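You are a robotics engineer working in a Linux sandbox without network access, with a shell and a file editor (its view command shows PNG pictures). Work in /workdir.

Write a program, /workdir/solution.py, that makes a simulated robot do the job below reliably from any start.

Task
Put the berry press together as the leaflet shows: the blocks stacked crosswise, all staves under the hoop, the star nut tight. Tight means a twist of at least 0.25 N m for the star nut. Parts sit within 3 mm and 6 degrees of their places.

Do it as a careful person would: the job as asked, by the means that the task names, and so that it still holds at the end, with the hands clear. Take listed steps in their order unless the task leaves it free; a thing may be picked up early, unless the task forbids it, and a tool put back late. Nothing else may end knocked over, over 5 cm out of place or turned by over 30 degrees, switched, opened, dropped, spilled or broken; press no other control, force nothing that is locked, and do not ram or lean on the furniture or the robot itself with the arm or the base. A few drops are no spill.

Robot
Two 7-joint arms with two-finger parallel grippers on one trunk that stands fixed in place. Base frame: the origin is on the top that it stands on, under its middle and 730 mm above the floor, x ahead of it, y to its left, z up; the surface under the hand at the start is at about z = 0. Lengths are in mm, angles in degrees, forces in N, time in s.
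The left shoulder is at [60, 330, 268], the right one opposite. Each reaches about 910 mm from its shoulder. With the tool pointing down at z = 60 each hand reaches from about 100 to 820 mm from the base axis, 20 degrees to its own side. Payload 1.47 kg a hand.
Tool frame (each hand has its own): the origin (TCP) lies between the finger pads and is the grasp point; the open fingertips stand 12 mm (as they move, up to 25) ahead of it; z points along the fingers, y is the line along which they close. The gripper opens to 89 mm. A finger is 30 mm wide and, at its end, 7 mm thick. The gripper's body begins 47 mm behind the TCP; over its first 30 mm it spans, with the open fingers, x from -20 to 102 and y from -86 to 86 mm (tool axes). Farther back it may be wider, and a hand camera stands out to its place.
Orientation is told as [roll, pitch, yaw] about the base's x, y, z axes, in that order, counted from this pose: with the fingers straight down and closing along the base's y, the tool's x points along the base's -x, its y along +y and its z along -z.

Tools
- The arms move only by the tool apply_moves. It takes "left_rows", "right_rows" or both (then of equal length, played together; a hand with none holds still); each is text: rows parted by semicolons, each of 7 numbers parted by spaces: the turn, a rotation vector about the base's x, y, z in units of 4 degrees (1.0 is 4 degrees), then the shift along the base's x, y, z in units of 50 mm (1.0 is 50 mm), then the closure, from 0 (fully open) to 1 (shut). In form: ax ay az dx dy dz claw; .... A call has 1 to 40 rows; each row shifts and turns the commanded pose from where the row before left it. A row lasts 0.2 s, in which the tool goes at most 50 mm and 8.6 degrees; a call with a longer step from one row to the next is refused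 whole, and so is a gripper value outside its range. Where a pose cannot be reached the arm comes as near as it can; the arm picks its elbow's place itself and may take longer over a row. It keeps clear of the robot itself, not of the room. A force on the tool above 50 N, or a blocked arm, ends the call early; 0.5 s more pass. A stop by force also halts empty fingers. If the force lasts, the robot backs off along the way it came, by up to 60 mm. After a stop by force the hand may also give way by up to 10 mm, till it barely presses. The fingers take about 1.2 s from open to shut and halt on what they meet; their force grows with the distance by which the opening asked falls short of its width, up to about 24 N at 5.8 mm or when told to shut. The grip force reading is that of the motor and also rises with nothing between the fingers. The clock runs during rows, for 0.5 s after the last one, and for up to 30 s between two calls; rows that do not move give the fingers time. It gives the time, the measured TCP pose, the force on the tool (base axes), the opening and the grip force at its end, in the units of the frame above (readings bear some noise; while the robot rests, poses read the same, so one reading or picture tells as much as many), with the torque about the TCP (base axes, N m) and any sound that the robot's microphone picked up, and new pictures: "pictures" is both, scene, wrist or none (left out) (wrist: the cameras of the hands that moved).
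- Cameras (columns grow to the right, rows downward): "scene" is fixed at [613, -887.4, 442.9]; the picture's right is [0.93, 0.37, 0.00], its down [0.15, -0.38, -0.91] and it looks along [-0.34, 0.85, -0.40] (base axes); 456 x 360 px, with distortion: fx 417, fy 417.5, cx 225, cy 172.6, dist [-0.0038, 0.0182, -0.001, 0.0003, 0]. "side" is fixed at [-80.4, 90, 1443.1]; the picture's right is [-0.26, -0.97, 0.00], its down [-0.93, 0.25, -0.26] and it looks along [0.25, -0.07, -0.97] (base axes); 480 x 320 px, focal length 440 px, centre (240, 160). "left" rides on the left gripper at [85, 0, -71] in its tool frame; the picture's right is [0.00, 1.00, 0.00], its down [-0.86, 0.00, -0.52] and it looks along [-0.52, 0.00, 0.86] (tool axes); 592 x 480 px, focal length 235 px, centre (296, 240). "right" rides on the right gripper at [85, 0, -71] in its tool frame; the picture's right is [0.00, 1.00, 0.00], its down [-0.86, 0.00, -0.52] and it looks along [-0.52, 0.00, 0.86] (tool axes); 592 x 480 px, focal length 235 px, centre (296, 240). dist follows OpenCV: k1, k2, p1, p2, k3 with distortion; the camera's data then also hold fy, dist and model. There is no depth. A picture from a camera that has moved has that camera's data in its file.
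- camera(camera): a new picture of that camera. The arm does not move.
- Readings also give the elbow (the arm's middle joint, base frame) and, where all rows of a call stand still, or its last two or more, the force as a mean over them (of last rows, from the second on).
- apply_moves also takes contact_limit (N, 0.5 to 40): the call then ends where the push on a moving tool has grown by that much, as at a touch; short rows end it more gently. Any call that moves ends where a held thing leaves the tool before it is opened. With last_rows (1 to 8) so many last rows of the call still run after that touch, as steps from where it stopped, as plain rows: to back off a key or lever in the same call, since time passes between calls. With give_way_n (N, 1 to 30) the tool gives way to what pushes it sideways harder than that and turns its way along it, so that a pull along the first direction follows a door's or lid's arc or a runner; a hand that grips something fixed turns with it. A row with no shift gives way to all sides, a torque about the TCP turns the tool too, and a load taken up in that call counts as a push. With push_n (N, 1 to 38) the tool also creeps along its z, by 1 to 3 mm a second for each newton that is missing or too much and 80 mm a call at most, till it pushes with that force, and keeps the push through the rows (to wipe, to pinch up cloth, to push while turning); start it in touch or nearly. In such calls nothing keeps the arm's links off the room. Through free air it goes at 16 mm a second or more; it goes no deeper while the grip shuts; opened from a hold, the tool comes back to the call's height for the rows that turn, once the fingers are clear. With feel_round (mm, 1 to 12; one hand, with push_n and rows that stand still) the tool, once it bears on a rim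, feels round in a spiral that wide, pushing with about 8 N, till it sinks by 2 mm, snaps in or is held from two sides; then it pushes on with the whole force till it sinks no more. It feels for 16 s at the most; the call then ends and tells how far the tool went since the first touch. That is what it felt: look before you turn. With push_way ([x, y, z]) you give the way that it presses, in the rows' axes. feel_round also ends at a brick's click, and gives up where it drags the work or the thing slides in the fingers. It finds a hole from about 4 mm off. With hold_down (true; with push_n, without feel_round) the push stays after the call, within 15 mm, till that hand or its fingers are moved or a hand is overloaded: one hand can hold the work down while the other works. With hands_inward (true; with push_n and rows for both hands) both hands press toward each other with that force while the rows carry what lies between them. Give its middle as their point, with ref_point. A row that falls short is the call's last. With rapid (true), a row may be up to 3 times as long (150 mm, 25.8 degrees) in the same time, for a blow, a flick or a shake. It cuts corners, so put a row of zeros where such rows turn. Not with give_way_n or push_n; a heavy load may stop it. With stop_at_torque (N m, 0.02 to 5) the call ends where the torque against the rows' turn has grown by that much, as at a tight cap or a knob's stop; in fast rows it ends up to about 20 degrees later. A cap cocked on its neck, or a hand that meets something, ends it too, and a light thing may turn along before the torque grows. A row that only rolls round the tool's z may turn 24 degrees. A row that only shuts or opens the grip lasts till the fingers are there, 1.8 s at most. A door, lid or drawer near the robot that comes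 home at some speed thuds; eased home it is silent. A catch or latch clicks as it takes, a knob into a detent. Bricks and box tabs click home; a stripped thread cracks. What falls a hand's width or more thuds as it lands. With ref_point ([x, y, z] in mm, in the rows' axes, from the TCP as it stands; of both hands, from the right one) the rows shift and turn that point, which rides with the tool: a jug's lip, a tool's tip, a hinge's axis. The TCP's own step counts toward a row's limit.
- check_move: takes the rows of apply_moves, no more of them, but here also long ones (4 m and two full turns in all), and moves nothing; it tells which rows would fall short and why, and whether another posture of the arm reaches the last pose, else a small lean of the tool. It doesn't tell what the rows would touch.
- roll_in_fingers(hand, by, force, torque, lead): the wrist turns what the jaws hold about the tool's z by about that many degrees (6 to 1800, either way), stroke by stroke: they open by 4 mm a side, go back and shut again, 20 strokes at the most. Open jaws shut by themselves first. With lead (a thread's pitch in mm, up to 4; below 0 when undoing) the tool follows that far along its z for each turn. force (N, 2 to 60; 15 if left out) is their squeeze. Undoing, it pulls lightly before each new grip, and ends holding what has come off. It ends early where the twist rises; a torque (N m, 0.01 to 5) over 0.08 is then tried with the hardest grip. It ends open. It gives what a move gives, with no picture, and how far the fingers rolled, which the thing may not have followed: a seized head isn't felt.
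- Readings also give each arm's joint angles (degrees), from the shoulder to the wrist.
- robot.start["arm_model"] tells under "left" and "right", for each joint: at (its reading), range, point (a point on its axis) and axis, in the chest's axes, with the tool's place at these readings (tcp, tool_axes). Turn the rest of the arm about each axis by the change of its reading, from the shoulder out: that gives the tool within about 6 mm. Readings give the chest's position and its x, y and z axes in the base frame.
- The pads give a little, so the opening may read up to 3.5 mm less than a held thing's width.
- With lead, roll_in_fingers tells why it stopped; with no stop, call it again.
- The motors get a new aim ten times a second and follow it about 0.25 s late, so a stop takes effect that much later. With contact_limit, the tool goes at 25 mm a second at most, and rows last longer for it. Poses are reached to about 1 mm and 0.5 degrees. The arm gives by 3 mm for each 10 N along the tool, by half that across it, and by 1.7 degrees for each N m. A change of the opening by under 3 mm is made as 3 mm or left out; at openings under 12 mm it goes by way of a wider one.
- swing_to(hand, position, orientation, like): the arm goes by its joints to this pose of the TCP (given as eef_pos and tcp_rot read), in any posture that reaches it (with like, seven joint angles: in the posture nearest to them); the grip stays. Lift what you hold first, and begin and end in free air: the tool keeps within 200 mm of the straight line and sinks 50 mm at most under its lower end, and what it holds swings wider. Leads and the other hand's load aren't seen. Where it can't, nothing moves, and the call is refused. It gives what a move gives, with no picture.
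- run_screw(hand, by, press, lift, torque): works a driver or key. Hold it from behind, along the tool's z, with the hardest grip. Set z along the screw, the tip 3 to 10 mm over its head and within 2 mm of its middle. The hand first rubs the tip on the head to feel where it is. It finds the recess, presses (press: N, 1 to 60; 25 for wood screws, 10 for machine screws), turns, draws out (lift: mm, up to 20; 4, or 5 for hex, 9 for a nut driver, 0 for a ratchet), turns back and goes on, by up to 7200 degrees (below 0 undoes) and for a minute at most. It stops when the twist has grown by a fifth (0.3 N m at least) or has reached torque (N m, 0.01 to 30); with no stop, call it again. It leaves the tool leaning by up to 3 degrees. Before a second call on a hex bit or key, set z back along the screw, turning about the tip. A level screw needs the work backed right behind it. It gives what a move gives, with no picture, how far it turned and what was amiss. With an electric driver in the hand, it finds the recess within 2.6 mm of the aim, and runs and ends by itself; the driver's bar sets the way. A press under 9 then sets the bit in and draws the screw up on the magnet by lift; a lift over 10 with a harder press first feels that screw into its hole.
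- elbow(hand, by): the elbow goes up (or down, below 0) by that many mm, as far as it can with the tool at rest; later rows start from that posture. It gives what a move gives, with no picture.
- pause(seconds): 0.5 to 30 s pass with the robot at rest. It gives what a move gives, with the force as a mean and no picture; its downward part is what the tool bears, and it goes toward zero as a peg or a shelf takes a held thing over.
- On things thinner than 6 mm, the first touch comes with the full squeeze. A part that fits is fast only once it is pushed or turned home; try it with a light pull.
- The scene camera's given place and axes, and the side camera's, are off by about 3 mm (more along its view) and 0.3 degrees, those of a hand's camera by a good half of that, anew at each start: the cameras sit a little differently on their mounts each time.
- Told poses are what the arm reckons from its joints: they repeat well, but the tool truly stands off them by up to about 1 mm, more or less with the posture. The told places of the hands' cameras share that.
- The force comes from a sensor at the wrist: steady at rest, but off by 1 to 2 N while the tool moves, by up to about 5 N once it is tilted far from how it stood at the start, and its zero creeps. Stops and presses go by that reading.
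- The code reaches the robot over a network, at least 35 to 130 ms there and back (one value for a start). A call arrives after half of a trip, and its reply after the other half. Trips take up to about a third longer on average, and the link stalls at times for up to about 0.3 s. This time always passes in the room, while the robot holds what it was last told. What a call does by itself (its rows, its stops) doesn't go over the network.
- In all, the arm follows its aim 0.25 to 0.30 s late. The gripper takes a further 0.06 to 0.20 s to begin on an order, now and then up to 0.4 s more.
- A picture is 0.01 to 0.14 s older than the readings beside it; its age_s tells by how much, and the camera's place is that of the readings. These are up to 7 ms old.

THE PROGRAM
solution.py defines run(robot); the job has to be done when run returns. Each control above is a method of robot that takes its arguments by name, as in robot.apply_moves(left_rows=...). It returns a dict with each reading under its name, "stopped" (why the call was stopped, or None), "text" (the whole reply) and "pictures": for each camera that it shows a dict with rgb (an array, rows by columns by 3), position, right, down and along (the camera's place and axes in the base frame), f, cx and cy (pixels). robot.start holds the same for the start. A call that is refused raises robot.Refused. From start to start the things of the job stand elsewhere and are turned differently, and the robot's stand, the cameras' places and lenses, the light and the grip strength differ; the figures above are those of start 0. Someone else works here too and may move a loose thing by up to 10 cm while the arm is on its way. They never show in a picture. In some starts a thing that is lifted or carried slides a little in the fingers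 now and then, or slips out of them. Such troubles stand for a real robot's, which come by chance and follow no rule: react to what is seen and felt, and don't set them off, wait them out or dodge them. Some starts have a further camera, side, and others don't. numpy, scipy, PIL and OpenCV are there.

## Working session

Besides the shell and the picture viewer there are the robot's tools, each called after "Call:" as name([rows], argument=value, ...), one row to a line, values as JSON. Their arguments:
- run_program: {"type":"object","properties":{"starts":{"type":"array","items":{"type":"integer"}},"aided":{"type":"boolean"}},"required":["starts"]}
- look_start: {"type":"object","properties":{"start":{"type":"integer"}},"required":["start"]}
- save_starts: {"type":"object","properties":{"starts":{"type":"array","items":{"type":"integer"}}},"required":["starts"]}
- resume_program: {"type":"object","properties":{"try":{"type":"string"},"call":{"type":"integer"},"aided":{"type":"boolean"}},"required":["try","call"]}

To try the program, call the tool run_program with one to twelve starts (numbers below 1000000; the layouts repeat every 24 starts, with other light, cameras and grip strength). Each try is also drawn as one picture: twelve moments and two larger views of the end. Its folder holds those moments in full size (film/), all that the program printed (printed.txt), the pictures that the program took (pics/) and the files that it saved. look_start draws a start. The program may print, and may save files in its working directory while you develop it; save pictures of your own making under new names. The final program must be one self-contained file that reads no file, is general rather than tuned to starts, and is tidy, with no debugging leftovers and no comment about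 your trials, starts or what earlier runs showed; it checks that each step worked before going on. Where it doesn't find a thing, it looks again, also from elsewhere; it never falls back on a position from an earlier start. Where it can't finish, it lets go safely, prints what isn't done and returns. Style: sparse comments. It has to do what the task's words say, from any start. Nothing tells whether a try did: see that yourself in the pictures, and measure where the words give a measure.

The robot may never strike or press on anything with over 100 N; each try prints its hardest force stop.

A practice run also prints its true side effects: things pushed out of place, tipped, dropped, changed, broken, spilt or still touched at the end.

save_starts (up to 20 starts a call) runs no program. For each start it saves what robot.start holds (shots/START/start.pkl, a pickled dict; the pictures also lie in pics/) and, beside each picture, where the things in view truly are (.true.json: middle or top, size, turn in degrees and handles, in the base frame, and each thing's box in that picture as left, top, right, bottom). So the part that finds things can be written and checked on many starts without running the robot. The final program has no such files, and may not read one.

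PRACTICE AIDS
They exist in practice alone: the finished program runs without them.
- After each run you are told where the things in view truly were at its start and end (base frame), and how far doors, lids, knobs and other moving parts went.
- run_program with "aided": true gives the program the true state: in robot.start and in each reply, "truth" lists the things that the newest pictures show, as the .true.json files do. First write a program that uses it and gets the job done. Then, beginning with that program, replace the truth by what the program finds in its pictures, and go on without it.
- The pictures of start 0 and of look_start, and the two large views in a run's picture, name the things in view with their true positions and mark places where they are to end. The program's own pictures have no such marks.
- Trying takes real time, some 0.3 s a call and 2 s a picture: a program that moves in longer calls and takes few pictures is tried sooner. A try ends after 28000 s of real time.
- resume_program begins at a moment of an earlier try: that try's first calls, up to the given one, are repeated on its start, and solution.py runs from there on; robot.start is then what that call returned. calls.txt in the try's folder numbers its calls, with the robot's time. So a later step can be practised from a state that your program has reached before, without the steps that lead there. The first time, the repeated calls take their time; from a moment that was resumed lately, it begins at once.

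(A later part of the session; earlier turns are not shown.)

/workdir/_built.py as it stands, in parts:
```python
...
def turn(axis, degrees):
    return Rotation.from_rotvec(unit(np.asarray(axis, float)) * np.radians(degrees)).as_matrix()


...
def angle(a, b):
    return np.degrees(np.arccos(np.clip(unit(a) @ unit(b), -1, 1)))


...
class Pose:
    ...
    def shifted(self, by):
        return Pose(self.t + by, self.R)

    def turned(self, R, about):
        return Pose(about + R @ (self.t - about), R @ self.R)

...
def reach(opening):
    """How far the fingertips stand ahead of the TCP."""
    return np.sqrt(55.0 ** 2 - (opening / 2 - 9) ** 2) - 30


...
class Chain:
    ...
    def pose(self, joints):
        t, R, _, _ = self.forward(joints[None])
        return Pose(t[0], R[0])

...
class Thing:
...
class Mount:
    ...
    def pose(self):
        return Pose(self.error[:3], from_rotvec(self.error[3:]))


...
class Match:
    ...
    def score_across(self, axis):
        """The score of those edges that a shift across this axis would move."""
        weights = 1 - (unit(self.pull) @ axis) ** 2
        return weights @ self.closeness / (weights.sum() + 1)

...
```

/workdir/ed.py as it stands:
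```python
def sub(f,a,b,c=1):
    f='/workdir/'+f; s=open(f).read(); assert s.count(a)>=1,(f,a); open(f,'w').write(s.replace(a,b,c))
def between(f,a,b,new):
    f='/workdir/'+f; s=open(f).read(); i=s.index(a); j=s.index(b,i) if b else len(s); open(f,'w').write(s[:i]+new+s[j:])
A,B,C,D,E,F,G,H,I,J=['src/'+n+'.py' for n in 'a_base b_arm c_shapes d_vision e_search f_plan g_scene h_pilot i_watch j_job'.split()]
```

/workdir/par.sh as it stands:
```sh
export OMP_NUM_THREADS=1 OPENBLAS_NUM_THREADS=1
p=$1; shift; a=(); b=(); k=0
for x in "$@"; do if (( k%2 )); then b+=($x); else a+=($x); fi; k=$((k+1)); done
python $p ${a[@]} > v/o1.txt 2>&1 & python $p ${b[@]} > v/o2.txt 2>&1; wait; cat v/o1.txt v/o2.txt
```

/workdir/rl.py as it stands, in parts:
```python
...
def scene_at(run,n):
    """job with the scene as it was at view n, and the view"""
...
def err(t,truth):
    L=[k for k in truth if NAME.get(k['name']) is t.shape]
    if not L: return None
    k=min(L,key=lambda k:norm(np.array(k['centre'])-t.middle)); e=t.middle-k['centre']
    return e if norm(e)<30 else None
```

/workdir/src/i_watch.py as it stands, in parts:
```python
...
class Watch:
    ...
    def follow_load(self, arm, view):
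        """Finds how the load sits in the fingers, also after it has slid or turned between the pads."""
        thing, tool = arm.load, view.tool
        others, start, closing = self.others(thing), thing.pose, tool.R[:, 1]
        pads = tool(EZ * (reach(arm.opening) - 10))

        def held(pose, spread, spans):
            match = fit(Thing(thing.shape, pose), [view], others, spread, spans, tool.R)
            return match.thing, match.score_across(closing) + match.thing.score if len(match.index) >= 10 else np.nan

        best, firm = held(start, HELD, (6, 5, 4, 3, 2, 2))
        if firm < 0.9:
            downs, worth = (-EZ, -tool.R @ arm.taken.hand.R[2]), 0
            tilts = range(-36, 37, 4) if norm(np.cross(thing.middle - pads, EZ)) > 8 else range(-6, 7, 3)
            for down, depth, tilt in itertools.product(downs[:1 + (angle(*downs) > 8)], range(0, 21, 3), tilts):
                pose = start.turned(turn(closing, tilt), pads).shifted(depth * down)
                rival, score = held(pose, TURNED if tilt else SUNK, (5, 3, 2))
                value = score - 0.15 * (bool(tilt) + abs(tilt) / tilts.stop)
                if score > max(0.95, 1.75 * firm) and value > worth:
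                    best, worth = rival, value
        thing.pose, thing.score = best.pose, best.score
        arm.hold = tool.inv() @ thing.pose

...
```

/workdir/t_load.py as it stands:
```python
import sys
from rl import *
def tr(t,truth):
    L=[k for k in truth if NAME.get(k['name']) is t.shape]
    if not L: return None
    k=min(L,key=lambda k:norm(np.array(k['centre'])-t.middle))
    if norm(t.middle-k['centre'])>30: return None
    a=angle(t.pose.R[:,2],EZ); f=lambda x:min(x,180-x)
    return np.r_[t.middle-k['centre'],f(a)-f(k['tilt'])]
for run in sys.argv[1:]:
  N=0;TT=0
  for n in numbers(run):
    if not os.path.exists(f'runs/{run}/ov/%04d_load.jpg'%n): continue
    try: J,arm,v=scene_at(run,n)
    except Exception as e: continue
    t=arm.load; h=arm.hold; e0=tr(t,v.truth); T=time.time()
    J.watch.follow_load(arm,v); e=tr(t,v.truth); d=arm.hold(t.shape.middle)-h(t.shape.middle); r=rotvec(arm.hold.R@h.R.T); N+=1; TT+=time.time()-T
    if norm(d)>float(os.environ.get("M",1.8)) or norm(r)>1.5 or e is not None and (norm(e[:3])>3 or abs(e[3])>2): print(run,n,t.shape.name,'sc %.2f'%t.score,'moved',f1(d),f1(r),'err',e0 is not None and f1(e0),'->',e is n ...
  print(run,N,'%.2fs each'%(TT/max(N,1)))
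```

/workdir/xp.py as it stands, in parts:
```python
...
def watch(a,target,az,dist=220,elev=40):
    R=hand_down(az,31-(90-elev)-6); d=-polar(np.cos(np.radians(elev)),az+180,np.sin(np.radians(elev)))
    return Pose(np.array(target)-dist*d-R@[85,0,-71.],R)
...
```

```bash
cd /workdir; chmod +x par.sh; M=3 ./par.sh t_load.py 034_start1{1,2,3,4} 033_start{3,4,15,16,21,22} 032_start{8,9,10} 031_start{7,9} | grep -E "stave|each" | cut -c1-170; cat > /tmp/a.py <<'E'
import sys,re; sys.path.insert(0,'/workdir')
from rl import *
for run,n in (('033_start15',522),('034_start14',452),('034_start14',454),('032_start9',399),('034_start14',653),('033_start16',593),('034_start14',674),('033_start15',614)):
    J,arm,view=scene_at(run,n); thing,tool=arm.load,view.tool
    others,start,closing=J.watch.others(thing),thing.pose,tool.R[:,1]; pads=tool(EZ*(reach(arm.opening)-10))
    def held(pose, spread, spans):
        match = fit(Thing(thing.shape, pose), [view], others, spread, spans, tool.R)
        return match.thing, match.score_across(closing), match.thing.score
    b=held(start,HELD,(6,5,4,3,2,2)); print(run,n,'firm %.2f+%.2f'%b[1:],err(b[0],view.truth))
    for tilt in (-6,-3,0,3,6):
        R=[(held(start.turned(turn(closing,tilt),pads).shifted(-depth*EZ),TURNED if tilt else SUNK,(5,3,2)),depth) for depth in range(0,21,3)]
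        b,d=max(R,key=lambda r:r[0][1]+r[0][2]); print('   ',tilt,d,'%.2f+%.2f'%b[1:],err(b[0],view.truth),'%.1f'%angle(b[0].pose.R[:,2],start.R[:,2]))
E
python3 /tmp/a.py
```

```text
034_start11 465 stave sc 0.48 moved (1.1 0.1 11.0) (0.0 2.1 0.0) err (-0.9 0.4 9.8 -1.8) -> (-0.9 -0.7 -1.2 0.2)
034_start11 485 stave sc 0.46 moved (0.0 0.0 9.7) (-0.0 -0.0 0.0) err False -> False
034_start11 529 stave sc 0.44 moved (2.6 -0.0 3.6) (0.0 0.0 -0.3) err False -> False
034_start11 46 0.07s each
034_start13 50 0.03s each
033_start3 456 stave sc 0.53 moved (0.2 0.3 0.2) (0.0 0.0 0.2) err (-2.2 2.9 -0.1 0.4) -> (-2.2 2.6 -0.3 0.4)
033_start3 573 stave sc 0.54 moved (1.1 -0.0 0.2) (0.0 0.0 -0.0) err (-4.0 1.4 -0.4 -0.1) -> (-2.9 1.1 -0.6 -0.1)
033_start3 55 0.05s each
033_start15 465 stave sc 0.51 moved (0.1 0.1 4.4) (-0.0 0.0 0.1) err False -> False
033_start15 503 stave sc 0.61 moved (2.1 -0.6 2.4) (-0.0 0.0 -0.1) err (0.3 0.1 2.1 -0.8) -> (0.5 0.8 -1.1 -0.8)
033_start15 522 stave sc 0.47 moved (2.6 -0.0 6.7) (-0.0 3.6 0.0) err (0.1 1.2 6.9 -0.9) -> (0.1 3.8 0.2 2.5)
033_start15 524 stave sc 0.36 moved (0.2 -0.1 0.1) (-0.0 -0.0 -0.0) err (-0.0 3.3 0.5 -2.8) -> (-0.1 3.5 0.4 -2.8)
033_start15 555 stave sc 0.45 moved (-0.1 -0.1 -0.1) (0.0 -0.0 -0.0) err (2.9 3.7 0.2 -2.8) -> (2.8 3.7 0.3 -2.8)
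033_start15 557 stave sc 0.46 moved (-0.1 0.3 -0.1) (0.0 -0.0 0.2) err (3.0 3.4 0.4 -2.8) -> (3.2 3.2 0.5 -2.8)
033_start15 614 stave sc 0.41 moved (0.1 -0.5 0.0) (-0.0 0.0 -0.4) err (1.2 6.5 0.3 -0.6) -> (0.7 6.6 0.2 -0.6)
033_start15 616 stave sc 0.27 moved (-0.1 0.0 -0.1) (0.0 0.0 0.0) err (-0.2 6.6 0.1 0.1) -> (-0.2 6.6 0.2 0.1)
033_start15 648 stave sc 0.28 moved (0.2 0.3 0.1) (0.0 -0.0 0.2) err (3.3 6.9 -0.1 0.3) -> (3.7 6.9 -0.2 0.3)
033_start15 650 stave sc 0.37 moved (-0.4 -0.3 -0.1) (-0.0 -0.0 -0.3) err (3.4 5.7 0.2 0.2) -> (3.0 5.5 0.3 0.2)
033_start15 706 stave sc 0.43 moved (0.1 0.0 -0.0) (-0.0 0.0 0.0) err (0.8 6.6 -0.0 0.2) -> (0.8 6.7 -0.0 0.2)
033_start15 708 stave sc 0.25 moved (-0.0 -0.2 -0.1) (0.0 0.0 -0.1) err (0.2 7.3 -0.2 0.1) -> (0.0 7.3 -0.1 0.1)
033_start15 740 stave sc 0.28 moved (-0.1 0.1 0.1) (0.0 -0.0 0.1) err (3.4 6.2 -1.3 0.1) -> (3.5 6.1 -1.4 0.1)
033_start15 47 0.08s each
033_start21 16 0.04s each
032_start8 51 0.06s each
032_start10 619 stave sc 0.53 moved (0.0 -0.2 3.2) (-0.0 0.1 -0.1) err (0.0 1.3 0.9 0.3) -> (0.2 1.3 -2.3 0.3)
032_start10 643 stave sc 0.52 moved (0.2 0.2 18.0) (-0.0 0.0 0.1) err False -> False
032_start10 662 stave sc 0.46 moved (-0.3 0.2 12.1) (-0.0 -0.0 0.1) err False -> False
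032_start10 682 stave sc 0.55 moved (0.4 0.1 7.4) (0.0 0.1 0.1) err (-0.5 1.2 5.1 -0.6) -> (-0.4 0.8 -2.3 -0.6)
032_start10 55 0.04s each
031_start9 161 stave sc 0.50 moved (-1.6 -0.3 10.7) (-0.0 0.0 -0.2) err (0.5 1.3 10.0 0.1) -> (-1.0 0.7 -0.7 0.1)
031_start9 163 stave sc 0.43 moved (3.2 -0.3 8.0) (0.0 3.2 -0.3) err (1.2 1.5 10.0 0.1) -> (3.9 3.4 2.0 3.2)
031_start9 476 stave sc 0.48 moved (-0.1 -0.1 4.1) (-0.0 0.0 -0.0) err (-0.4 1.7 2.5 0.2) -> (-0.3 1.8 -1.5 0.2)
031_start9 530 stave sc 0.46 moved (-2.8 0.0 7.3) (-0.0 -1.3 0.0) err (0.6 -2.6 7.3 0.2) -> (0.6 0.2 -0.0 1.4)
031_start9 564 stave sc 0.40 moved (-0.3 0.2 -0.2) (0.0 0.0 0.2) err (0.5 -3.1 2.1 -1.7) -> (0.3 -2.8 2.3 -1.7)
031_start9 566 stave sc 0.34 moved (-0.1 0.0 -0.1) (0.0 -0.0 0.0) err (0.6 -3.3 2.3 -1.7) -> (0.6 -3.2 2.4 -1.7)
031_start9 598 stave sc 0.35 moved (-0.1 -0.1 0.1) (0.0 0.0 -0.1) err (0.6 -2.9 1.8 -0.8) -> (0.7 -2.8 1.7 -0.8)
031_start9 600 stave sc 0.31 moved (-0.1 -0.0 -0.0) (0.0 0.0 -0.0) err (0.2 -3.2 1.4 -0.8) -> (0.2 -3.2 1.4 -0.8)
031_start9 632 stave sc 0.38 moved (-0.1 -0.1 0.0) (0.0 -0.0 -0.1) err (-0.3 -2.8 2.1 -1.9) -> (-0.1 -2.7 2.1 -2.0)
031_start9 666 stave sc 0.46 moved (-0.2 -0.2 -0.1) (-0.0 0.0 -0.1) err (2.9 -1.3 0.8 -1.8) -> (2.8 -1.1 0.9 -1.8)
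031_start9 668 stave sc 0.45 moved (-0.2 -0.2 -0.2) (-0.0 0.0 -0.2) err (3.2 -1.6 1.2 -1.8) -> (3.1 -1.3 1.4 -1.8)
031_start9 728 stave sc 0.48 moved (2.9 -0.0 9.9) (0.0 5.6 -0.0) err (0.0 1.7 11.4 -4.7) -> (0.0 -1.2 1.4 0.4)
031_start9 733 stave sc 0.50 moved (1.4 -0.2 11.0) (-0.0 3.6 -0.2) err (0.1 1.9 11.5 -4.9) -> (0.3 0.5 0.5 -1.5)
031_start9 738 stave sc 0.53 moved (1.0 0.1 11.5) (-0.0 4.0 0.1) err (1.0 1.4 11.0 -4.9) -> (0.9 0.4 -0.5 -1.1)
031_start9 743 stave sc 0.56 moved (0.7 0.1 12.0) (-0.0 4.1 0.1) err (0.6 1.7 11.6 -4.9) -> (0.5 1.0 -0.3 -0.9)
031_start9 749 stave sc 0.54 moved (1.6 -0.1 11.1) (0.0 4.1 -0.1) err (-1.7 0.4 11.0 -4.8) -> (-0.4 1.3 -0.1 -1.1)
031_start9 751 stave sc 0.45 moved (4.6 0.0 9.8) (0.0 6.8 0.0) err (-1.4 0.3 11.3 -4.8) -> (2.6 2.5 1.5 1.6)
031_start9 57 0.05s each
034_start12 363 stave sc 0.43 moved (0.1 -0.2 3.7) (0.0 0.1 -0.2) err (0.1 0.7 3.9 0.4) -> (0.1 1.0 0.1 0.3)
034_start12 461 stave sc 0.39 moved (0.3 0.1 6.4) (-0.0 0.2 0.1) err (-0.5 -0.8 4.1 0.0) -> (-0.2 -0.6 -2.3 0.2)
034_start12 45 0.06s each
034_start14 452 stave sc 0.49 moved (0.7 -0.7 0.4) (0.0 -0.1 -0.5) err (0.6 0.7 3.7 -0.8) -> (0.4 1.7 3.4 -0.8)
034_start14 454 stave sc 0.55 moved (2.5 0.1 1.7) (0.0 1.8 0.0) err (0.4 1.9 3.0 -0.8) -> (2.0 3.8 1.2 0.8)
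034_start14 492 stave sc 0.55 moved (-3.7 0.3 1.6) (0.0 -3.6 0.2) err (2.0 4.1 1.9 -3.8) -> (0.4 0.7 0.4 -0.6)
034_start14 575 stave sc 0.44 moved (0.4 -0.2 -2.2) (-0.0 -0.0 -0.0) err (0.3 12.8 3.4 -0.9) -> (0.1 14.9 4.1 -0.9)
034_start14 577 stave sc 0.42 moved (6.5 0.0 6.3) (0.0 -3.5 0.1) err (-0.1 14.7 4.2 -0.9) -> (-0.1 12.5 -4.5 2.4)
034_start14 579 stave sc 0.29 moved (5.5 0.1 -1.3) (-0.0 6.1 0.3) err (-0.1 12.3 -4.1 -2.0) -> (0.0 16.4 -7.9 4.1)
034_start14 581 stave sc 0.23 moved (0.2 -0.1 0.2) (0.0 0.0 -0.2) err (-0.2 15.9 -9.8 -3.9) -> (-0.3 15.8 -10.1 -3.9)
034_start14 653 stave sc 0.48 moved (-0.1 -0.1 1.3) (0.0 6.8 -0.2) err (0.1 -0.7 0.1 0.2) -> (-0.8 -1.2 -0.7 6.9)
034_start14 655 stave sc 0.42 moved (-0.2 0.1 -0.4) (-0.0 -0.0 0.2) err (-0.4 -0.0 -0.2 -6.9) -> (-0.2 -0.0 0.2 -6.7)
034_start14 674 stave sc 0.31 moved (-0.2 -0.1 -0.1) (-0.0 0.0 -0.1) err (6.1 -2.5 0.4 -0.8) -> (5.9 -2.3 0.5 -0.8)
034_start14 676 stave sc 0.27 moved (0.0 0.4 0.0) (-0.0 0.0 0.3) err (5.4 -1.7 -0.1 -0.8) -> (5.3 -2.1 -0.2 -0.8)
034_start14 710 stave sc 0.55 moved (-4.4 0.0 0.0) (-0.0 -5.1 -0.0) err (3.3 -5.4 -2.0 -1.8) -> (1.1 -1.6 -2.0 2.9)
034_start14 712 stave sc 0.33 moved (0.1 -0.6 -0.1) (0.0 0.0 -0.4) err (1.3 -2.2 -1.2 -2.8) -> (1.8 -2.0 -1.1 -2.8)
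034_start14 61 0.09s each
033_start4 48 0.07s each
033_start16 552 stave sc 0.42 moved (-5.1 0.1 2.6) (0.0 0.1 0.3) err False -> False
033_start16 593 stave sc 0.47 moved (0.8 0.2 4.6) (-0.0 7.8 0.6) err False -> False
033_start16 58 0.06s each
033_start22 57 0.04s each
032_start9 399 stave sc 0.54 moved (1.5 -0.2 12.4) (0.0 3.9 -0.1) err (-0.8 1.6 13.3 -4.5) -> (0.2 0.5 0.9 -0.6)
032_start9 476 stave sc 0.50 moved (0.1 -0.4 15.7) (-0.1 -0.1 -0.3) err (0.3 1.3 13.6 -1.9) -> (0.7 1.2 -2.1 -1.8)
032_start9 50 0.03s each
031_start7 518 stave sc 0.52 moved (-0.1 -0.1 10.7) (-0.0 -0.1 -0.0) err (0.3 0.6 9.2 -0.8) -> (0.2 0.7 -1.6 -0.8)
031_start7 614 stave sc 0.48 moved (-0.4 -0.3 11.9) (0.0 0.1 -0.2) err False -> False
031_start7 48 0.05s each
033_start15 522 firm 0.10+0.37 [-0.03  1.61  6.72]
    -6 6 0.29+0.37 [-0.17 -1.59  0.03] 5.1
    -3 6 0.41+0.43 [-0.04  0.85 -0.39] 0.1
    0 6 0.45+0.47 [-0.    1.41  0.12] 0.0
    3 9 0.60+0.47 [0.09 3.77 0.19] 3.6
    6 6 0.49+0.46 [0.1  5.93 1.49] 5.0
034_start14 452 firm 0.33+0.49 [0.4  1.67 3.36]
    -6 6 0.31+0.50 [-1.88 -2.41 -0.62] 5.5
    -3 3 0.64+0.54 [-0.27  0.02 -0.4 ] 0.5
    0 6 0.68+0.54 [ 0.07  0.62 -0.16] 0.1
    3 3 0.46+0.47 [1.49 2.77 1.23] 1.2
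    6 9 0.49+0.41 [ 2.23  3.37 -3.61] 6.2
034_start14 454 firm 0.18+0.43 [0.94 2.49 2.41]
    -6 3 0.38+0.52 [-1.56 -1.55 -0.68] 4.8
    -3 3 0.75+0.55 [-0.24  0.84 -0.51] 0.4
    0 3 0.62+0.53 [0.32 1.65 0.17] 0.0
    3 3 0.82+0.55 [1.96 3.83 1.22] 1.8
    6 0 0.44+0.43 [2.85 5.04 1.49] 5.4
032_start9 399 firm 0.08+0.41 [-0.67  1.77 13.44]
    -6 12 0.29+0.48 [-2.38  4.2   1.73] 6.4
    -3 9 0.31+0.46 [-1.45  2.91  4.87] 1.6
    0 9 0.29+0.48 [-0.59  1.64  4.8 ] 0.0
    3 12 0.53+0.54 [0.22 0.48 0.95] 3.9
    6 12 0.49+0.53 [ 1.33 -1.08  1.8 ] 5.4
034_start14 653 firm 0.35+0.36 [ 0.37 -0.4  -0.16]
    -6 3 0.74+0.43 [ 1.14 -0.06 -1.74] 3.8
    -3 3 0.76+0.45 [ 0.77 -0.24 -1.67] 2.1
    0 3 0.68+0.42 [ 0.65 -0.32 -1.63] 0.2
    3 0 0.65+0.46 [ 0.94 -0.13 -0.09] 3.5
    6 0 0.64+0.44 [ 0.86 -0.21  0.22] 6.2
033_start16 593 firm 0.15+0.19 None
    -6 6 0.49+0.30 None 5.1
    -3 6 0.60+0.39 None 1.6
    0 3 0.72+0.43 None 0.3
    3 3 0.59+0.37 None 2.8
    6 3 0.86+0.47 None 7.6
034_start14 674 firm 0.04+0.31 [ 5.91 -2.29  0.45]
    -6 9 0.26+0.40 [ 2.54 -1.12 -8.85] 6.8
    -3 3 0.25+0.40 [ 3.64 -1.51 -1.6 ] 4.0
    0 18 0.20+0.30 [  6.05  -2.32 -18.72] 0.0
    3 15 0.36+0.31 [  8.15  -2.99 -15.5 ] 3.5
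    6 15 0.30+0.29 [  8.94  -3.25 -14.64] 3.7
033_start15 614 firm 0.27+0.41 [0.69 6.63 0.23]
    -6 12 0.32+0.40 [  1.42   1.16 -11.56] 7.1
    -3 3 0.34+0.39 [ 1.37  2.99 -1.18] 3.7
    0 15 0.30+0.40 [  0.83   6.57 -14.62] 0.0
    3 0 0.32+0.41 [0.72 8.86 0.36] 4.1
    6 0 0.43+0.41 [0.73 9.88 0.64] 7.5
```

```bash
cd /workdir; R="034_start11 034_start12 034_start13 034_start14 033_start3 033_start4 033_start15 033_start16 033_start21 033_start22 032_start8 032_start9 032_start10 031_start7 031_start9 031_start3 032_start3"; M=1 ./par.sh t_load.py $R | grep -v each > /tmp/l1.txt; python3 - <<'E'
from ed import *
sub(I,"""                value = score - 0.15 * (bool(tilt) + abs(tilt) / tilts.stop)
                if score > max(0.95, 1.75 * firm) and value > worth:
""","""                value = score - 0.25 * bool(tilt) - 0.15 * abs(tilt) / tilts.stop
                if score > (max(0.95, 1.75 * firm) if tilt else max(0.88, firm + 0.25)) and value > worth:
""")
E
M=1 ./par.sh t_load.py $R | grep -v each > /tmp/l2.txt; diff /tmp/l1.txt /tmp/l2.txt | grep '^[<>]' | cut -c1-160
```

```text
< 034_start11 424 stave sc 0.48 moved (1.0 0.6 0.4) (0.0 -0.0 0.5) err (-0.3 -0.6 2.4 0.1) -> (0.8 -0.2 2.0 0.1)
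> 034_start11 424 stave sc 0.54 moved (0.0 0.5 3.3) (-0.0 0.1 0.4) err (-0.3 -0.6 2.4 0.1) -> (0.2 -0.9 -0.9 0.0)
< 033_start3 612 stave sc 0.46 moved (1.0 0.3 0.7) (0.0 -0.1 0.2) err (-0.3 3.2 0.6 0.2) -> (-0.6 2.2 -0.1 0.1)
> 033_start3 612 stave sc 0.51 moved (0.0 0.3 2.4) (0.0 0.0 0.2) err (-0.3 3.2 0.6 0.2) -> (-0.6 3.2 -1.8 0.2)
< 033_start15 522 stave sc 0.47 moved (2.6 -0.0 6.7) (-0.0 3.6 0.0) err (0.1 1.2 6.9 -0.9) -> (0.1 3.8 0.2 2.5)
> 033_start15 522 stave sc 0.47 moved (0.2 -0.1 6.8) (0.0 0.0 -0.1) err (0.1 1.2 6.9 -0.9) -> (-0.0 1.4 0.1 -0.9)
< 032_start10 482 block sc 0.27 moved (1.8 0.1 1.5) (0.0 -0.1 0.0) err (1.3 0.1 4.0 0.3) -> (3.1 -0.0 2.4 0.4)
> 032_start10 482 block sc 0.41 moved (0.0 -0.1 3.8) (-0.0 0.1 0.2) err (1.3 0.1 4.0 0.3) -> (1.3 0.2 0.2 0.2)
< 031_start9 161 stave sc 0.50 moved (-1.6 -0.3 10.7) (-0.0 0.0 -0.2) err (0.5 1.3 10.0 0.1) -> (-1.0 0.7 -0.7 0.1)
> 031_start9 161 stave sc 0.46 moved (0.1 -0.2 8.0) (-0.0 -0.1 -0.2) err (0.5 1.3 10.0 0.1) -> (0.4 1.6 2.0 0.2)
< 034_start14 452 stave sc 0.49 moved (0.7 -0.7 0.4) (0.0 -0.1 -0.5) err (0.6 0.7 3.7 -0.8) -> (0.4 1.7 3.4 -0.8)
< 034_start14 454 stave sc 0.55 moved (2.5 0.1 1.7) (0.0 1.8 0.0) err (0.4 1.9 3.0 -0.8) -> (2.0 3.8 1.2 0.8)
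> 034_start14 452 stave sc 0.54 moved (-0.4 -0.3 3.9) (0.1 -0.1 -0.2) err (0.6 0.7 3.7 -0.8) -> (0.1 0.6 -0.2 -0.8)
> 034_start14 454 stave sc 0.53 moved (-0.2 0.0 2.8) (0.0 -0.0 0.0) err (0.4 1.9 3.0 -0.8) -> (0.3 1.7 0.2 -0.8)
< 034_start14 653 stave sc 0.48 moved (-0.1 -0.1 1.3) (0.0 6.8 -0.2) err (0.1 -0.7 0.1 0.2) -> (-0.8 -1.2 -0.7 6.9)
> 034_start14 653 stave sc 0.42 moved (1.7 -0.1 0.8) (0.0 -0.0 -0.2) err (0.1 -0.7 0.1 0.2) -> (0.6 -0.3 -1.6 0.1)
> 033_start4 291 block sc 0.51 moved (-0.1 0.5 1.9) (0.0 -0.0 0.4) err (1.1 -0.6 0.0 0.2) -> (-0.2 -0.1 -1.4 0.2)
> 033_start4 465 stave sc 0.45 moved (-0.1 0.0 1.8) (0.0 0.1 0.0) err (-1.9 0.1 0.1 0.3) -> (-2.0 0.1 -1.7 0.3)
> 033_start16 466 stave sc 0.47 moved (-0.1 0.2 1.3) (-0.0 0.0 0.2) err (-0.5 -0.3 -0.2 0.2) -> (-0.7 -0.3 -1.5 0.2)
< 033_start16 593 stave sc 0.47 moved (0.8 0.2 4.6) (-0.0 7.8 0.6) err False -> False
> 033_start16 575 stave sc 0.46 moved (-0.0 -0.2 1.1) (0.0 0.0 -0.2) err False -> False
> 033_start16 593 stave sc 0.43 moved (-2.7 0.5 -0.7) (0.0 -0.1 0.4) err False -> False
> 033_start22 515 stave sc 0.43 moved (0.4 -0.1 1.9) (0.0 0.0 -0.1) err (0.2 0.0 1.0 0.2) -> (-0.8 -0.4 -0.7 0.2)
> 033_start22 517 stave sc 0.45 moved (-0.5 -0.1 1.4) (0.0 -0.0 -0.2) err (0.6 0.3 -0.1 0.1) -> (-0.6 -0.2 -0.8 0.1)
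< 032_start9 297 block sc 0.27 moved (-0.6 0.0 -0.2) (0.0 -0.0 0.0) err (0.5 -1.7 6.1 -0.8) -> (0.8 -2.2 5.8 -0.8)
< 032_start9 299 block sc 0.29 moved (0.1 -0.0 0.1) (0.0 -0.0 -0.1) err (1.0 -1.6 5.4 -0.7) -> (0.9 -1.5 5.4 -0.7)
> 032_start9 297 block sc 0.47 moved (-2.5 -0.2 4.1) (0.0 -0.0 -0.2) err (0.5 -1.7 6.1 -0.8) -> (-0.2 -0.9 1.4 -0.7)
> 032_start9 299 block sc 0.43 moved (-1.9 -0.3 4.1) (0.0 -0.0 -0.4) err (1.0 -1.6 5.4 -0.7) -> (0.0 -0.4 1.1 -0.6)
```

Call:
run_program(starts=[1,17,18,19,20,23], aided=true)

```text
start 1: the program ran to its end; ended at 1311 s after 791 calls; force stops 0; side effects: press nut is still touched; picture: runs/035_start1/film.png
truly, at the start (base frame, mm): round strainer middle [337.0, 94.0, 18.0], turned -85.0 degrees; half pressing plate middle [391.0, 260.0, 16.0], turned -90.0 degrees; half pressing plate middle [302.0, 281.0, 16.0], turned 80.0 degrees; press block middle [215.0, 315.0, 21.0], turned -61.0 degrees; press block middle [194.0, 94.0, 21.0], turned 124.0 degrees; press block middle [94.0, -155.0, 13.0], turned -152.0 degrees; press block middle [220.0, -395.0, 21.0], turned -90.0 degrees; red thrust disc middle [390.0, -245.0, 13.0], turned -90.0 degrees; basket stave middle [494.0, -51.0, 58.0], turned 4.0 degrees; basket stave middle [557.0, 112.0, 10.0], turned 114.0 degrees; basket stave middle [569.0, 165.0, 16.0], turned -179.0 degrees; basket stave middle [542.0, 208.0, 50.0], turned 178.0 degrees; basket stave middle [540.0, 348.0, 50.0], turned 7.0 degrees; basket stave middle [470.0, -235.0, 58.0], turned -90.0 degrees; basket stave middle [464.0, -182.0, 58.0], turned 119.0 degrees; basket stave middle [508.0, -369.0, 58.0], turned 46.0 degrees
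truly, at the end (base frame, mm): round strainer middle [341.0, -75.0, 46.0], turned -98.0 degrees; half pressing plate middle [366.0, -73.0, 48.0], turned -89.0 degrees; half pressing plate middle [315.0, -75.0, 48.0], turned 91.0 degrees; press block middle [319.0, -75.0, 95.0], turned -90.0 degrees; press block middle [340.0, -53.0, 69.0], turned 0.0 degrees; press block middle [361.0, -75.0, 95.0], turned -90.0 degrees; press block middle [340.0, -95.0, 69.0], turned -180.0 degrees; red thrust disc middle [340.0, -75.0, 113.0], turned -15.0 degrees; basket stave middle [320.0, -135.0, 86.0], turned -18.0 degrees; basket stave middle [276.0, -74.0, 86.0], turned 89.0 degrees; basket stave middle [289.0, -112.0, 86.0], turned 126.0 degrees; basket stave middle [392.0, -37.0, 86.0], turned 126.0 degrees; basket stave middle [360.0, -14.0, 86.0], turned -18.0 degrees; basket stave middle [404.0, -75.0, 86.0], turned -90.0 degrees; basket stave middle [288.0, -37.0, 86.0], turned -126.0 degrees; basket stave middle [359.0, -136.0, 86.0], turned 18.0 degrees
ABORT nut engaged

start 17: the program ran to its end; ended at 1442 s after 830 calls; force stops 0; side effects: press nut is still touched; picture: runs/035_start17/film.png
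truly, at the start (base frame, mm): round strainer middle [398.0, 102.0, 18.0], turned -101.0 degrees; half pressing plate middle [391.0, 260.0, 16.0], turned -90.0 degrees; half pressing plate middle [298.0, 340.0, 16.0], turned 17.0 degrees; press block middle [170.0, 225.0, 19.0], turned -151.0 degrees; press block middle [150.0, 44.0, 11.0], turned -103.0 degrees; press block middle [161.0, -169.0, 18.0], turned 144.0 degrees; press block middle [146.0, -393.0, 17.0], turned -150.0 degrees; red thrust disc middle [490.0, -98.0, 13.0], turned 172.0 degrees; basket stave middle [498.0, 90.0, 58.0], turned 88.0 degrees; basket stave middle [506.0, 31.0, 58.0], turned -8.0 degrees; basket stave middle [412.0, 341.0, 58.0], turned 53.0 degrees; basket stave middle [530.0, 273.0, 50.0], turned -56.0 degrees; basket stave middle [545.0, 211.0, 50.0], turned 95.0 degrees; basket stave middle [554.0, -5.0, 33.0], turned -178.0 degrees; basket stave middle [559.0, -202.0, 21.0], turned 91.0 degrees; basket stave middle [470.0, -343.0, 58.0], turned -90.0 degrees
truly, at the end (base frame, mm): round strainer middle [340.0, -75.0, 46.0], turned -132.0 degrees; half pressing plate middle [368.0, -74.0, 48.0], turned -90.0 degrees; half pressing plate middle [316.0, -75.0, 48.0], turned 89.0 degrees; press block middle [340.0, -53.0, 69.0], turned -1.0 degrees; press block middle [361.0, -74.0, 95.0], turned -90.0 degrees; press block middle [341.0, -96.0, 69.0], turned 0.0 degrees; press block middle [319.0, -75.0, 95.0], turned 90.0 degrees; red thrust disc middle [340.0, -76.0, 113.0], turned 82.0 degrees; basket stave middle [276.0, -74.0, 86.0], turned 90.0 degrees; basket stave middle [391.0, -37.0, 86.0], turned -54.0 degrees; basket stave middle [404.0, -75.0, 86.0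], turned -90.0 degrees; basket stave middle [288.0, -112.0, 86.0], turned -55.0 degrees; basket stave middle [360.0, -14.0, 86.0], turned 161.0 degrees; basket stave middle [320.0, -136.0, 86.0], turned 161.0 degrees; basket stave middle [289.0, -37.0, 86.0], turned 54.0 degrees; basket stave middle [360.0, -135.0, 86.0], turned 18.0 degrees
ABORT nut engaged

start 18: the program ran to its end; ended at 655 s after 352 calls; force stops 0; side effects: press block is still touched; picture: runs/035_start18/film.png
truly, at the start (base frame, mm): round strainer middle [379.0, 136.0, 18.0], turned 92.0 degrees; half pressing plate middle [391.0, 260.0, 16.0], turned -90.0 degrees; half pressing plate middle [244.0, 151.0, 16.0], turned -73.0 degrees; press block middle [89.0, 172.0, 13.0], turned -81.0 degrees; press block middle [155.0, -172.0, 11.0], turned -82.0 degrees; press block middle [153.0, -279.0, 18.0], turned -170.0 degrees; press block middle [194.0, -409.0, 21.0], turned 45.0 degrees; red thrust disc middle [390.0, -245.0, 13.0], turned -90.0 degrees; basket stave middle [538.0, -59.0, 50.0], turned 92.0 degrees; basket stave middle [528.0, 41.0, 50.0], turned 75.0 degrees; basket stave middle [540.0, 338.0, 50.0], turned -41.0 degrees; basket stave middle [544.0, 225.0, 50.0], turned 19.0 degrees; basket stave middle [570.0, 188.0, 6.0], turned -86.0 degrees; basket stave middle [460.0, -192.0, 58.0], turned -5.0 degrees; basket stave middle [553.0, -130.0, 32.0], turned 89.0 degrees; basket stave middle [507.0, -473.0, 58.0], turned -63.0 degrees
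truly, at the end (base frame, mm): round strainer middle [340.0, -75.0, 46.0], turned 62.0 degrees; half pressing plate middle [315.0, -76.0, 48.0], turned 90.0 degrees; half pressing plate middle [366.0, -76.0, 48.0], turned -91.0 degrees; press block middle [361.0, -75.0, 95.0], turned -90.0 degrees; press block middle [340.0, -96.0, 69.0], turned 0.0 degrees; press block middle [223.0, 94.0, 44.0], turned 0.0 degrees; press block middle [340.0, -54.0, 69.0], turned 180.0 degrees; red thrust disc middle [390.0, -245.0, 13.0], turned -90.0 degrees; basket stave middle [538.0, -59.0, 50.0], turned 92.0 degrees; basket stave middle [528.0, 41.0, 50.0], turned 75.0 degrees; basket stave middle [540.0, 338.0, 50.0], turned -41.0 degrees; basket stave middle [544.0, 225.0, 50.0], turned 19.0 degrees; basket stave middle [570.0, 188.0, 6.0], turned -86.0 degrees; basket stave middle [460.0, -192.0, 58.0], turned -5.0 degrees; basket stave middle [553.0, -131.0, 32.0], turned 89.0 degrees; basket stave middle [507.0, -473.0, 58.0], turned -63.0 degrees
ABORT 6 seated, best 6

start 19: the program ran to its end; ended at 1398 s after 821 calls; force stops 0; side effects: press nut is still touched; picture: runs/035_start19/film.png
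truly, at the start (base frame, mm): round strainer middle [338.0, 213.0, 18.0], turned 111.0 degrees; half pressing plate middle [377.0, 460.0, 13.0], turned -179.0 degrees; half pressing plate middle [264.0, 377.0, 16.0], turned 81.0 degrees; press block middle [149.0, 410.0, 17.0], turned 159.0 degrees; press block middle [155.0, 13.0, 17.0], turned 54.0 degrees; press block middle [153.0, 123.0, 18.0], turned 22.0 degrees; press block middle [209.0, -280.0, 21.0], turned 155.0 degrees; red thrust disc middle [404.0, -159.0, 13.0], turned -172.0 degrees; basket stave middle [486.0, -8.0, 58.0], turned -108.0 degrees; basket stave middle [494.0, 196.0, 58.0], turned -86.0 degrees; basket stave middle [536.0, 298.0, 50.0], turned 81.0 degrees; basket stave middle [498.0, 405.0, 58.0], turned -109.0 degrees; basket stave middle [385.0, 410.0, 58.0], turned 11.0 degrees; basket stave middle [554.0, 130.0, 30.0], turned 92.0 degrees; basket stave middle [497.0, -56.0, 58.0], turned 41.0 degrees; basket stave middle [580.0, -299.0, 6.0], turned -81.0 degrees
truly, at the end (base frame, mm): round strainer middle [340.0, 24.0, 46.0], turned -54.0 degrees; half pressing plate middle [365.0, 25.0, 48.0], turned -90.0 degrees; half pressing plate middle [314.0, 26.0, 48.0], turned 90.0 degrees; press block middle [361.0, 24.0, 95.0], turned 90.0 degrees; press block middle [340.0, 4.0, 69.0], turned 0.0 degrees; press block middle [340.0, 45.0, 69.0], turned -180.0 degrees; press block middle [320.0, 25.0, 95.0], turned 90.0 degrees; red thrust disc middle [340.0, 25.0, 113.0], turned -157.0 degrees; basket stave middle [360.0, -36.0, 86.0], turned -161.0 degrees; basket stave middle [288.0, -13.0, 86.0], turned -54.0 degrees; basket stave middle [320.0, 85.0, 86.0], turned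 -162.0 degrees; basket stave middle [360.0, 86.0, 86.0], turned 162.0 degrees; basket stave middle [392.0, 62.0, 86.0], turned -54.0 degrees; basket stave middle [404.0, 25.0, 86.0], turned -90.0 degrees; basket stave middle [288.0, 63.0, 86.0], turned 54.0 degrees; basket stave middle [321.0, -36.0, 86.0], turned -18.0 degrees
ABORT nut engaged

start 20: the program ran to its end; ended at 993 s after 574 calls; force stops 0; side effects: press nut is still touched; picture: runs/035_start20/film.png
truly, at the start (base frame, mm): round strainer middle [360.0, 110.0, 18.0], turned -90.0 degrees; half pressing plate middle [391.0, 260.0, 16.0], turned -90.0 degrees; half pressing plate middle [306.0, 260.0, 16.0], turned -90.0 degrees; press block middle [194.0, 316.0, 21.0], turned -71.0 degrees; press block middle [166.0, 108.0, 19.0], turned -129.0 degrees; press block middle [73.0, -161.0, 13.0], turned 116.0 degrees; press block middle [177.0, -376.0, 21.0], turned -48.0 degrees; red thrust disc middle [395.0, -221.0, 13.0], turned 100.0 degrees; basket stave middle [477.0, -29.0, 58.0], turned -72.0 degrees; basket stave middle [508.0, 18.0, 58.0], turned 46.0 degrees; basket stave middle [494.0, 184.0, 58.0], turned 86.0 degrees; basket stave middle [544.0, 158.0, 50.0], turned -16.0 degrees; basket stave middle [542.0, 218.0, 50.0], turned -19.0 degrees; basket stave middle [496.0, -164.0, 58.0], turned 59.0 degrees; basket stave middle [499.0, -110.0, 58.0], turned 158.0 degrees; basket stave middle [502.0, -446.0, 58.0], turned -77.0 degrees
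truly, at the end (base frame, mm): round strainer middle [341.0, -75.0, 46.0], turned 127.0 degrees; half pressing plate middle [367.0, -74.0, 48.0], turned -89.0 degrees; half pressing plate middle [315.0, -76.0, 48.0], turned 90.0 degrees; press block middle [360.0, -75.0, 95.0], turned -90.0 degrees; press block middle [339.0, -96.0, 69.0], turned 180.0 degrees; press block middle [339.0, -53.0, 69.0], turned -180.0 degrees; press block middle [319.0, -75.0, 95.0], turned -90.0 degrees; red thrust disc middle [340.0, -75.0, 113.0], turned 176.0 degrees; basket stave middle [320.0, -136.0, 86.0], turned 162.0 degrees; basket stave middle [392.0, -37.0, 86.0], turned -54.0 degrees; basket stave middle [360.0, -14.0, 86.0], turned 162.0 degrees; basket stave middle [288.0, -113.0, 86.0], turned -54.0 degrees; basket stave middle [276.0, -75.0, 86.0], turned -90.0 degrees; basket stave middle [404.0, -75.0, 86.0], turned 90.0 degrees; basket stave middle [288.0, -37.0, 86.0], turned -126.0 degrees; basket stave middle [391.0, -113.0, 86.0], turned 54.0 degrees
ABORT nut engaged

start 23: the program ran to its end; ended at 898 s after 532 calls; force stops 0; side effects: none; picture: runs/035_start23/film.png
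truly, at the start (base frame, mm): round strainer middle [310.0, 260.0, 18.0], turned -90.0 degrees; half pressing plate middle [341.0, 410.0, 16.0], turned -90.0 degrees; half pressing plate middle [207.0, 462.0, 16.0], turned 60.0 degrees; press block middle [172.0, 351.0, 21.0], turned -80.0 degrees; press block middle [100.0, 127.0, 17.0], turned -57.0 degrees; press block middle [143.0, -210.0, 21.0], turned 173.0 degrees; press block middle [19.0, -244.0, 13.0], turned 158.0 degrees; red thrust disc middle [340.0, -95.0, 13.0], turned -90.0 degrees; basket stave middle [475.0, 177.0, 50.0], turned 81.0 degrees; basket stave middle [435.0, 120.0, 58.0], turned -168.0 degrees; basket stave middle [286.0, 514.0, 50.0], turned 57.0 degrees; basket stave middle [429.0, 513.0, 50.0], turned 63.0 degrees; basket stave middle [492.0, 434.0, 50.0], turned -160.0 degrees; basket stave middle [508.0, -70.0, 23.0], turned 4.0 degrees; basket stave middle [426.0, 69.0, 58.0], turned 21.0 degrees; basket stave middle [420.0, -193.0, 58.0], turned -90.0 degrees
truly, at the end (base frame, mm): round strainer middle [289.0, 75.0, 46.0], turned -83.0 degrees; half pressing plate middle [264.0, 75.0, 48.0], turned 90.0 degrees; half pressing plate middle [315.0, 74.0, 48.0], turned -90.0 degrees; press block middle [269.0, 74.0, 95.0], turned -90.0 degrees; press block middle [290.0, 96.0, 69.0], turned 0.0 degrees; press block middle [291.0, 55.0, 69.0], turned 0.0 degrees; press block middle [19.0, -244.0, 13.0], turned 158.0 degrees; red thrust disc middle [340.0, -95.0, 13.0], turned -90.0 degrees; basket stave middle [475.0, 177.0, 50.0], turned 81.0 degrees; basket stave middle [435.0, 120.0, 58.0], turned -168.0 degrees; basket stave middle [286.0, 514.0, 50.0], turned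 57.0 degrees; basket stave middle [429.0, 513.0, 50.0], turned 63.0 degrees; basket stave middle [492.0, 434.0, 50.0], turned -160.0 degrees; basket stave middle [508.0, -70.0, 23.0], turned 4.0 degrees; basket stave middle [426.0, 69.0, 58.0], turned 21.0 degrees; basket stave middle [420.0, -193.0, 58.0], turned -90.0 degrees
ABORT 6 seated, best 6
```

```bash
cd /workdir; ./brief 035_start18 035_start23 | grep -v "REFUSED\|SURVEY" | cut -c1-190
```

```text
== 035_start18
 182   328  406 PLAN lower blocks 6.8s block (155.9 -172.6 11.0) y97.8 t90.0 sc0.83L left ASIDE to (225.6 94.1 18.9) gap 6.0 30.0 cost 7.2 2.0 2.7 w 26 op 48 38 tilt 0 0
 194   350  420 TROUBLE no clear way for the left arm
 194   350  426 PLAN lower blocks 6.0s block (155.9 -172.6 11.0) y-82.2 t90.0 sc0.83L left ASIDE to (225.6 94.1 18.9) gap 5.9 18.8 cost 7.3 2.0 3.1 w 26 op 48 38 tilt 0 0
 204   366  436 TROUBLE no clear way for the left arm
 204   366  441 PLAN lower blocks 5.2s block (155.9 -172.6 11.0) y-82.2 t90.0 sc0.83L left ASIDE to (225.6 94.1 18.9) gap 6.0 29.0 cost 12.8 2.0 1.3 w 26 op 48 38 tilt 0 0
 222   407  478 PLAN lower blocks 1.9s block (225.7 93.3 19.0) y-51.8 t90.0 sc0.57L left ASIDE to (225.6 94.1 20.9) gap 20.5 26.8 cost 4.3 1.5 10.4 w 74 op 89.0 86 tilt 30 60
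 262   485  562 PLAN upper blocks 2.6s block (89.9 170.9 13.1) y98.5 t0.0 sc0.83L left ASIDE to (225.7 174.1 20.9) gap 28.0 30.0 cost 5.2 0.0 4.1 w 22 op 44 34 tilt 29 30
 304   560  641 PLAN upper blocks 1.6s block (153.6 -279.1 17.2) y9.6 t6.8 sc0.73 right ASIDE to (225.6 94.1 20.9) gap 9.2 20.6 cost 12.8 0.0 6.3 w 22 op 44 34 tilt 38 45
 320   598  684 TROUBLE the block has met something too early
 321   599  687   REPLAN put 0
 325   607  698 TROUBLE the block has met something too early
 326   608  701   REPLAN put 0
 330   616  714 TROUBLE the block has met something too early
 331   617  717   REPLAN put 0
 335   626  730 TROUBLE the block has met something too early
 336   626  733   REPLAN put 0
 341   636  747 TROUBLE the block has met something too early
 342   637  750   REPLAN put 0
 346   645  763 TROUBLE the block has met something too early
 347   646  766   REPLAN put 0
 351   654  779 TROUBLE the block has met something too early
 352   655  781 ABORT 6 seated, best 6
 352   655  781 END undone ['upper blocks', 'thrust disc', 'staves', 'hoop', 'star nut'] robot time 624
== 035_start23
 148   248  329 PLAN half plates 0.3s half plate (206.6 460.8 15.9) y60.4 t0.0 sc0.83L left ASIDE to (294.9 359.3 7.5) gap 6.1 30.0 cost 11.1 1.0 2.5 w 50 op 72 62 tilt 20 20
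 222   369  458 TROUBLE no clear way for the left arm
 243   407  498 PLAN upper blocks 1.2s block (19.5 -243.5 12.9) y157.6 t0.0 sc0.77L right ASIDE to (285.0 275.0 20.7) gap 9.1 25.8 cost 14.0 1.5 4.9 w 22 op 37 34 tilt 45 45
 249   419  506 TROUBLE the block is out of reach this way
 249   419  508 PLAN upper blocks 1.6s block (19.5 -243.5 12.9) y157.6 t0.0 sc0.77L right ASIDE to (284.9 375.0 20.6) gap 3.0 18.7 cost 26.0 1.5 7.4 w 74 op 89.0 86 tilt 60 60
 256   433  520 TROUBLE no clear way for the right arm
 256   433  539 PLAN upper blocks 19.0s block (171.8 350.4 21.0) y99.8 t0.0 sc0.79L left ASIDE to (224.9 355.0 20.6) gap 9.7 30.0 cost 17.1 7.1 8.6 w 22 op 37 34 tilt 45 45
 297   524  671 PLAN failed upper blocks could not make out or take hold of: block
 297   524  671 TROUBLE could not make out or take hold of: block
 297   524  671 FIND [array([  19.53, -243.5 ,   12.91])]
 321   579  707 AUDIT 5
 370   619  756 PLAN upper blocks 2.5s block (19.7 -243.7 12.9) y157.6 t0.0 sc0.77L right ASIDE to (215.0 264.9 20.8) gap 8.9 4.1 cost 14.3 1.5 21.7 w 22 op 37 29 tilt 45 45
 373   638  767 TROUBLE the block is out of reach this way
 373   638  780 PLAN upper blocks 13.2s block (19.7 -243.7 12.9) y157.6 t0.0 sc0.77L right ASIDE to (215.0 264.9 20.8) gap 2.9 9.6 cost 22.2 1.5 18.3 w 74 op 89.0 86 tilt 60 60
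 380   663  796 TROUBLE no clear way for the right arm
 380   663  833 PLAN failed upper blocks could not make out or take hold of: block
 380   663  833 TROUBLE could not make out or take hold of: block
 380   663  833 FIND [array([  19.66, -243.69,   12.93])]
 402   718  872 AUDIT 5
 451   757  922 PLAN upper blocks 2.7s block (19.7 -244.0 12.9) y157.8 t0.0 sc0.79L right ASIDE to (215.0 264.9 20.8) gap 8.6 4.1 cost 14.7 1.5 21.7 w 22 op 37 29 tilt 45 45
 454   776  933 TROUBLE the block is out of reach this way
 454   776  947 PLAN upper blocks 14.3s block (19.7 -244.0 12.9) y157.8 t0.0 sc0.79L right ASIDE to (215.0 264.9 20.8) gap 2.8 9.8 cost 22.5 1.5 18.2 w 74 op 89.0 86 tilt 60 60
 461   803  965 TROUBLE no clear way for the right arm
 461   803 1000 PLAN failed upper blocks could not make out or take hold of: block
 461   803 1000 TROUBLE could not make out or take hold of: block
 461   803 1000 FIND [array([  19.66, -243.96,   12.95])]
 483   858 1035 AUDIT 5
 532   898 1079 ABORT 6 seated, best 6
 532   898 1079 END undone ['upper blocks', 'thrust disc', 'staves', 'hoop', 'star nut'] robot time 739
```

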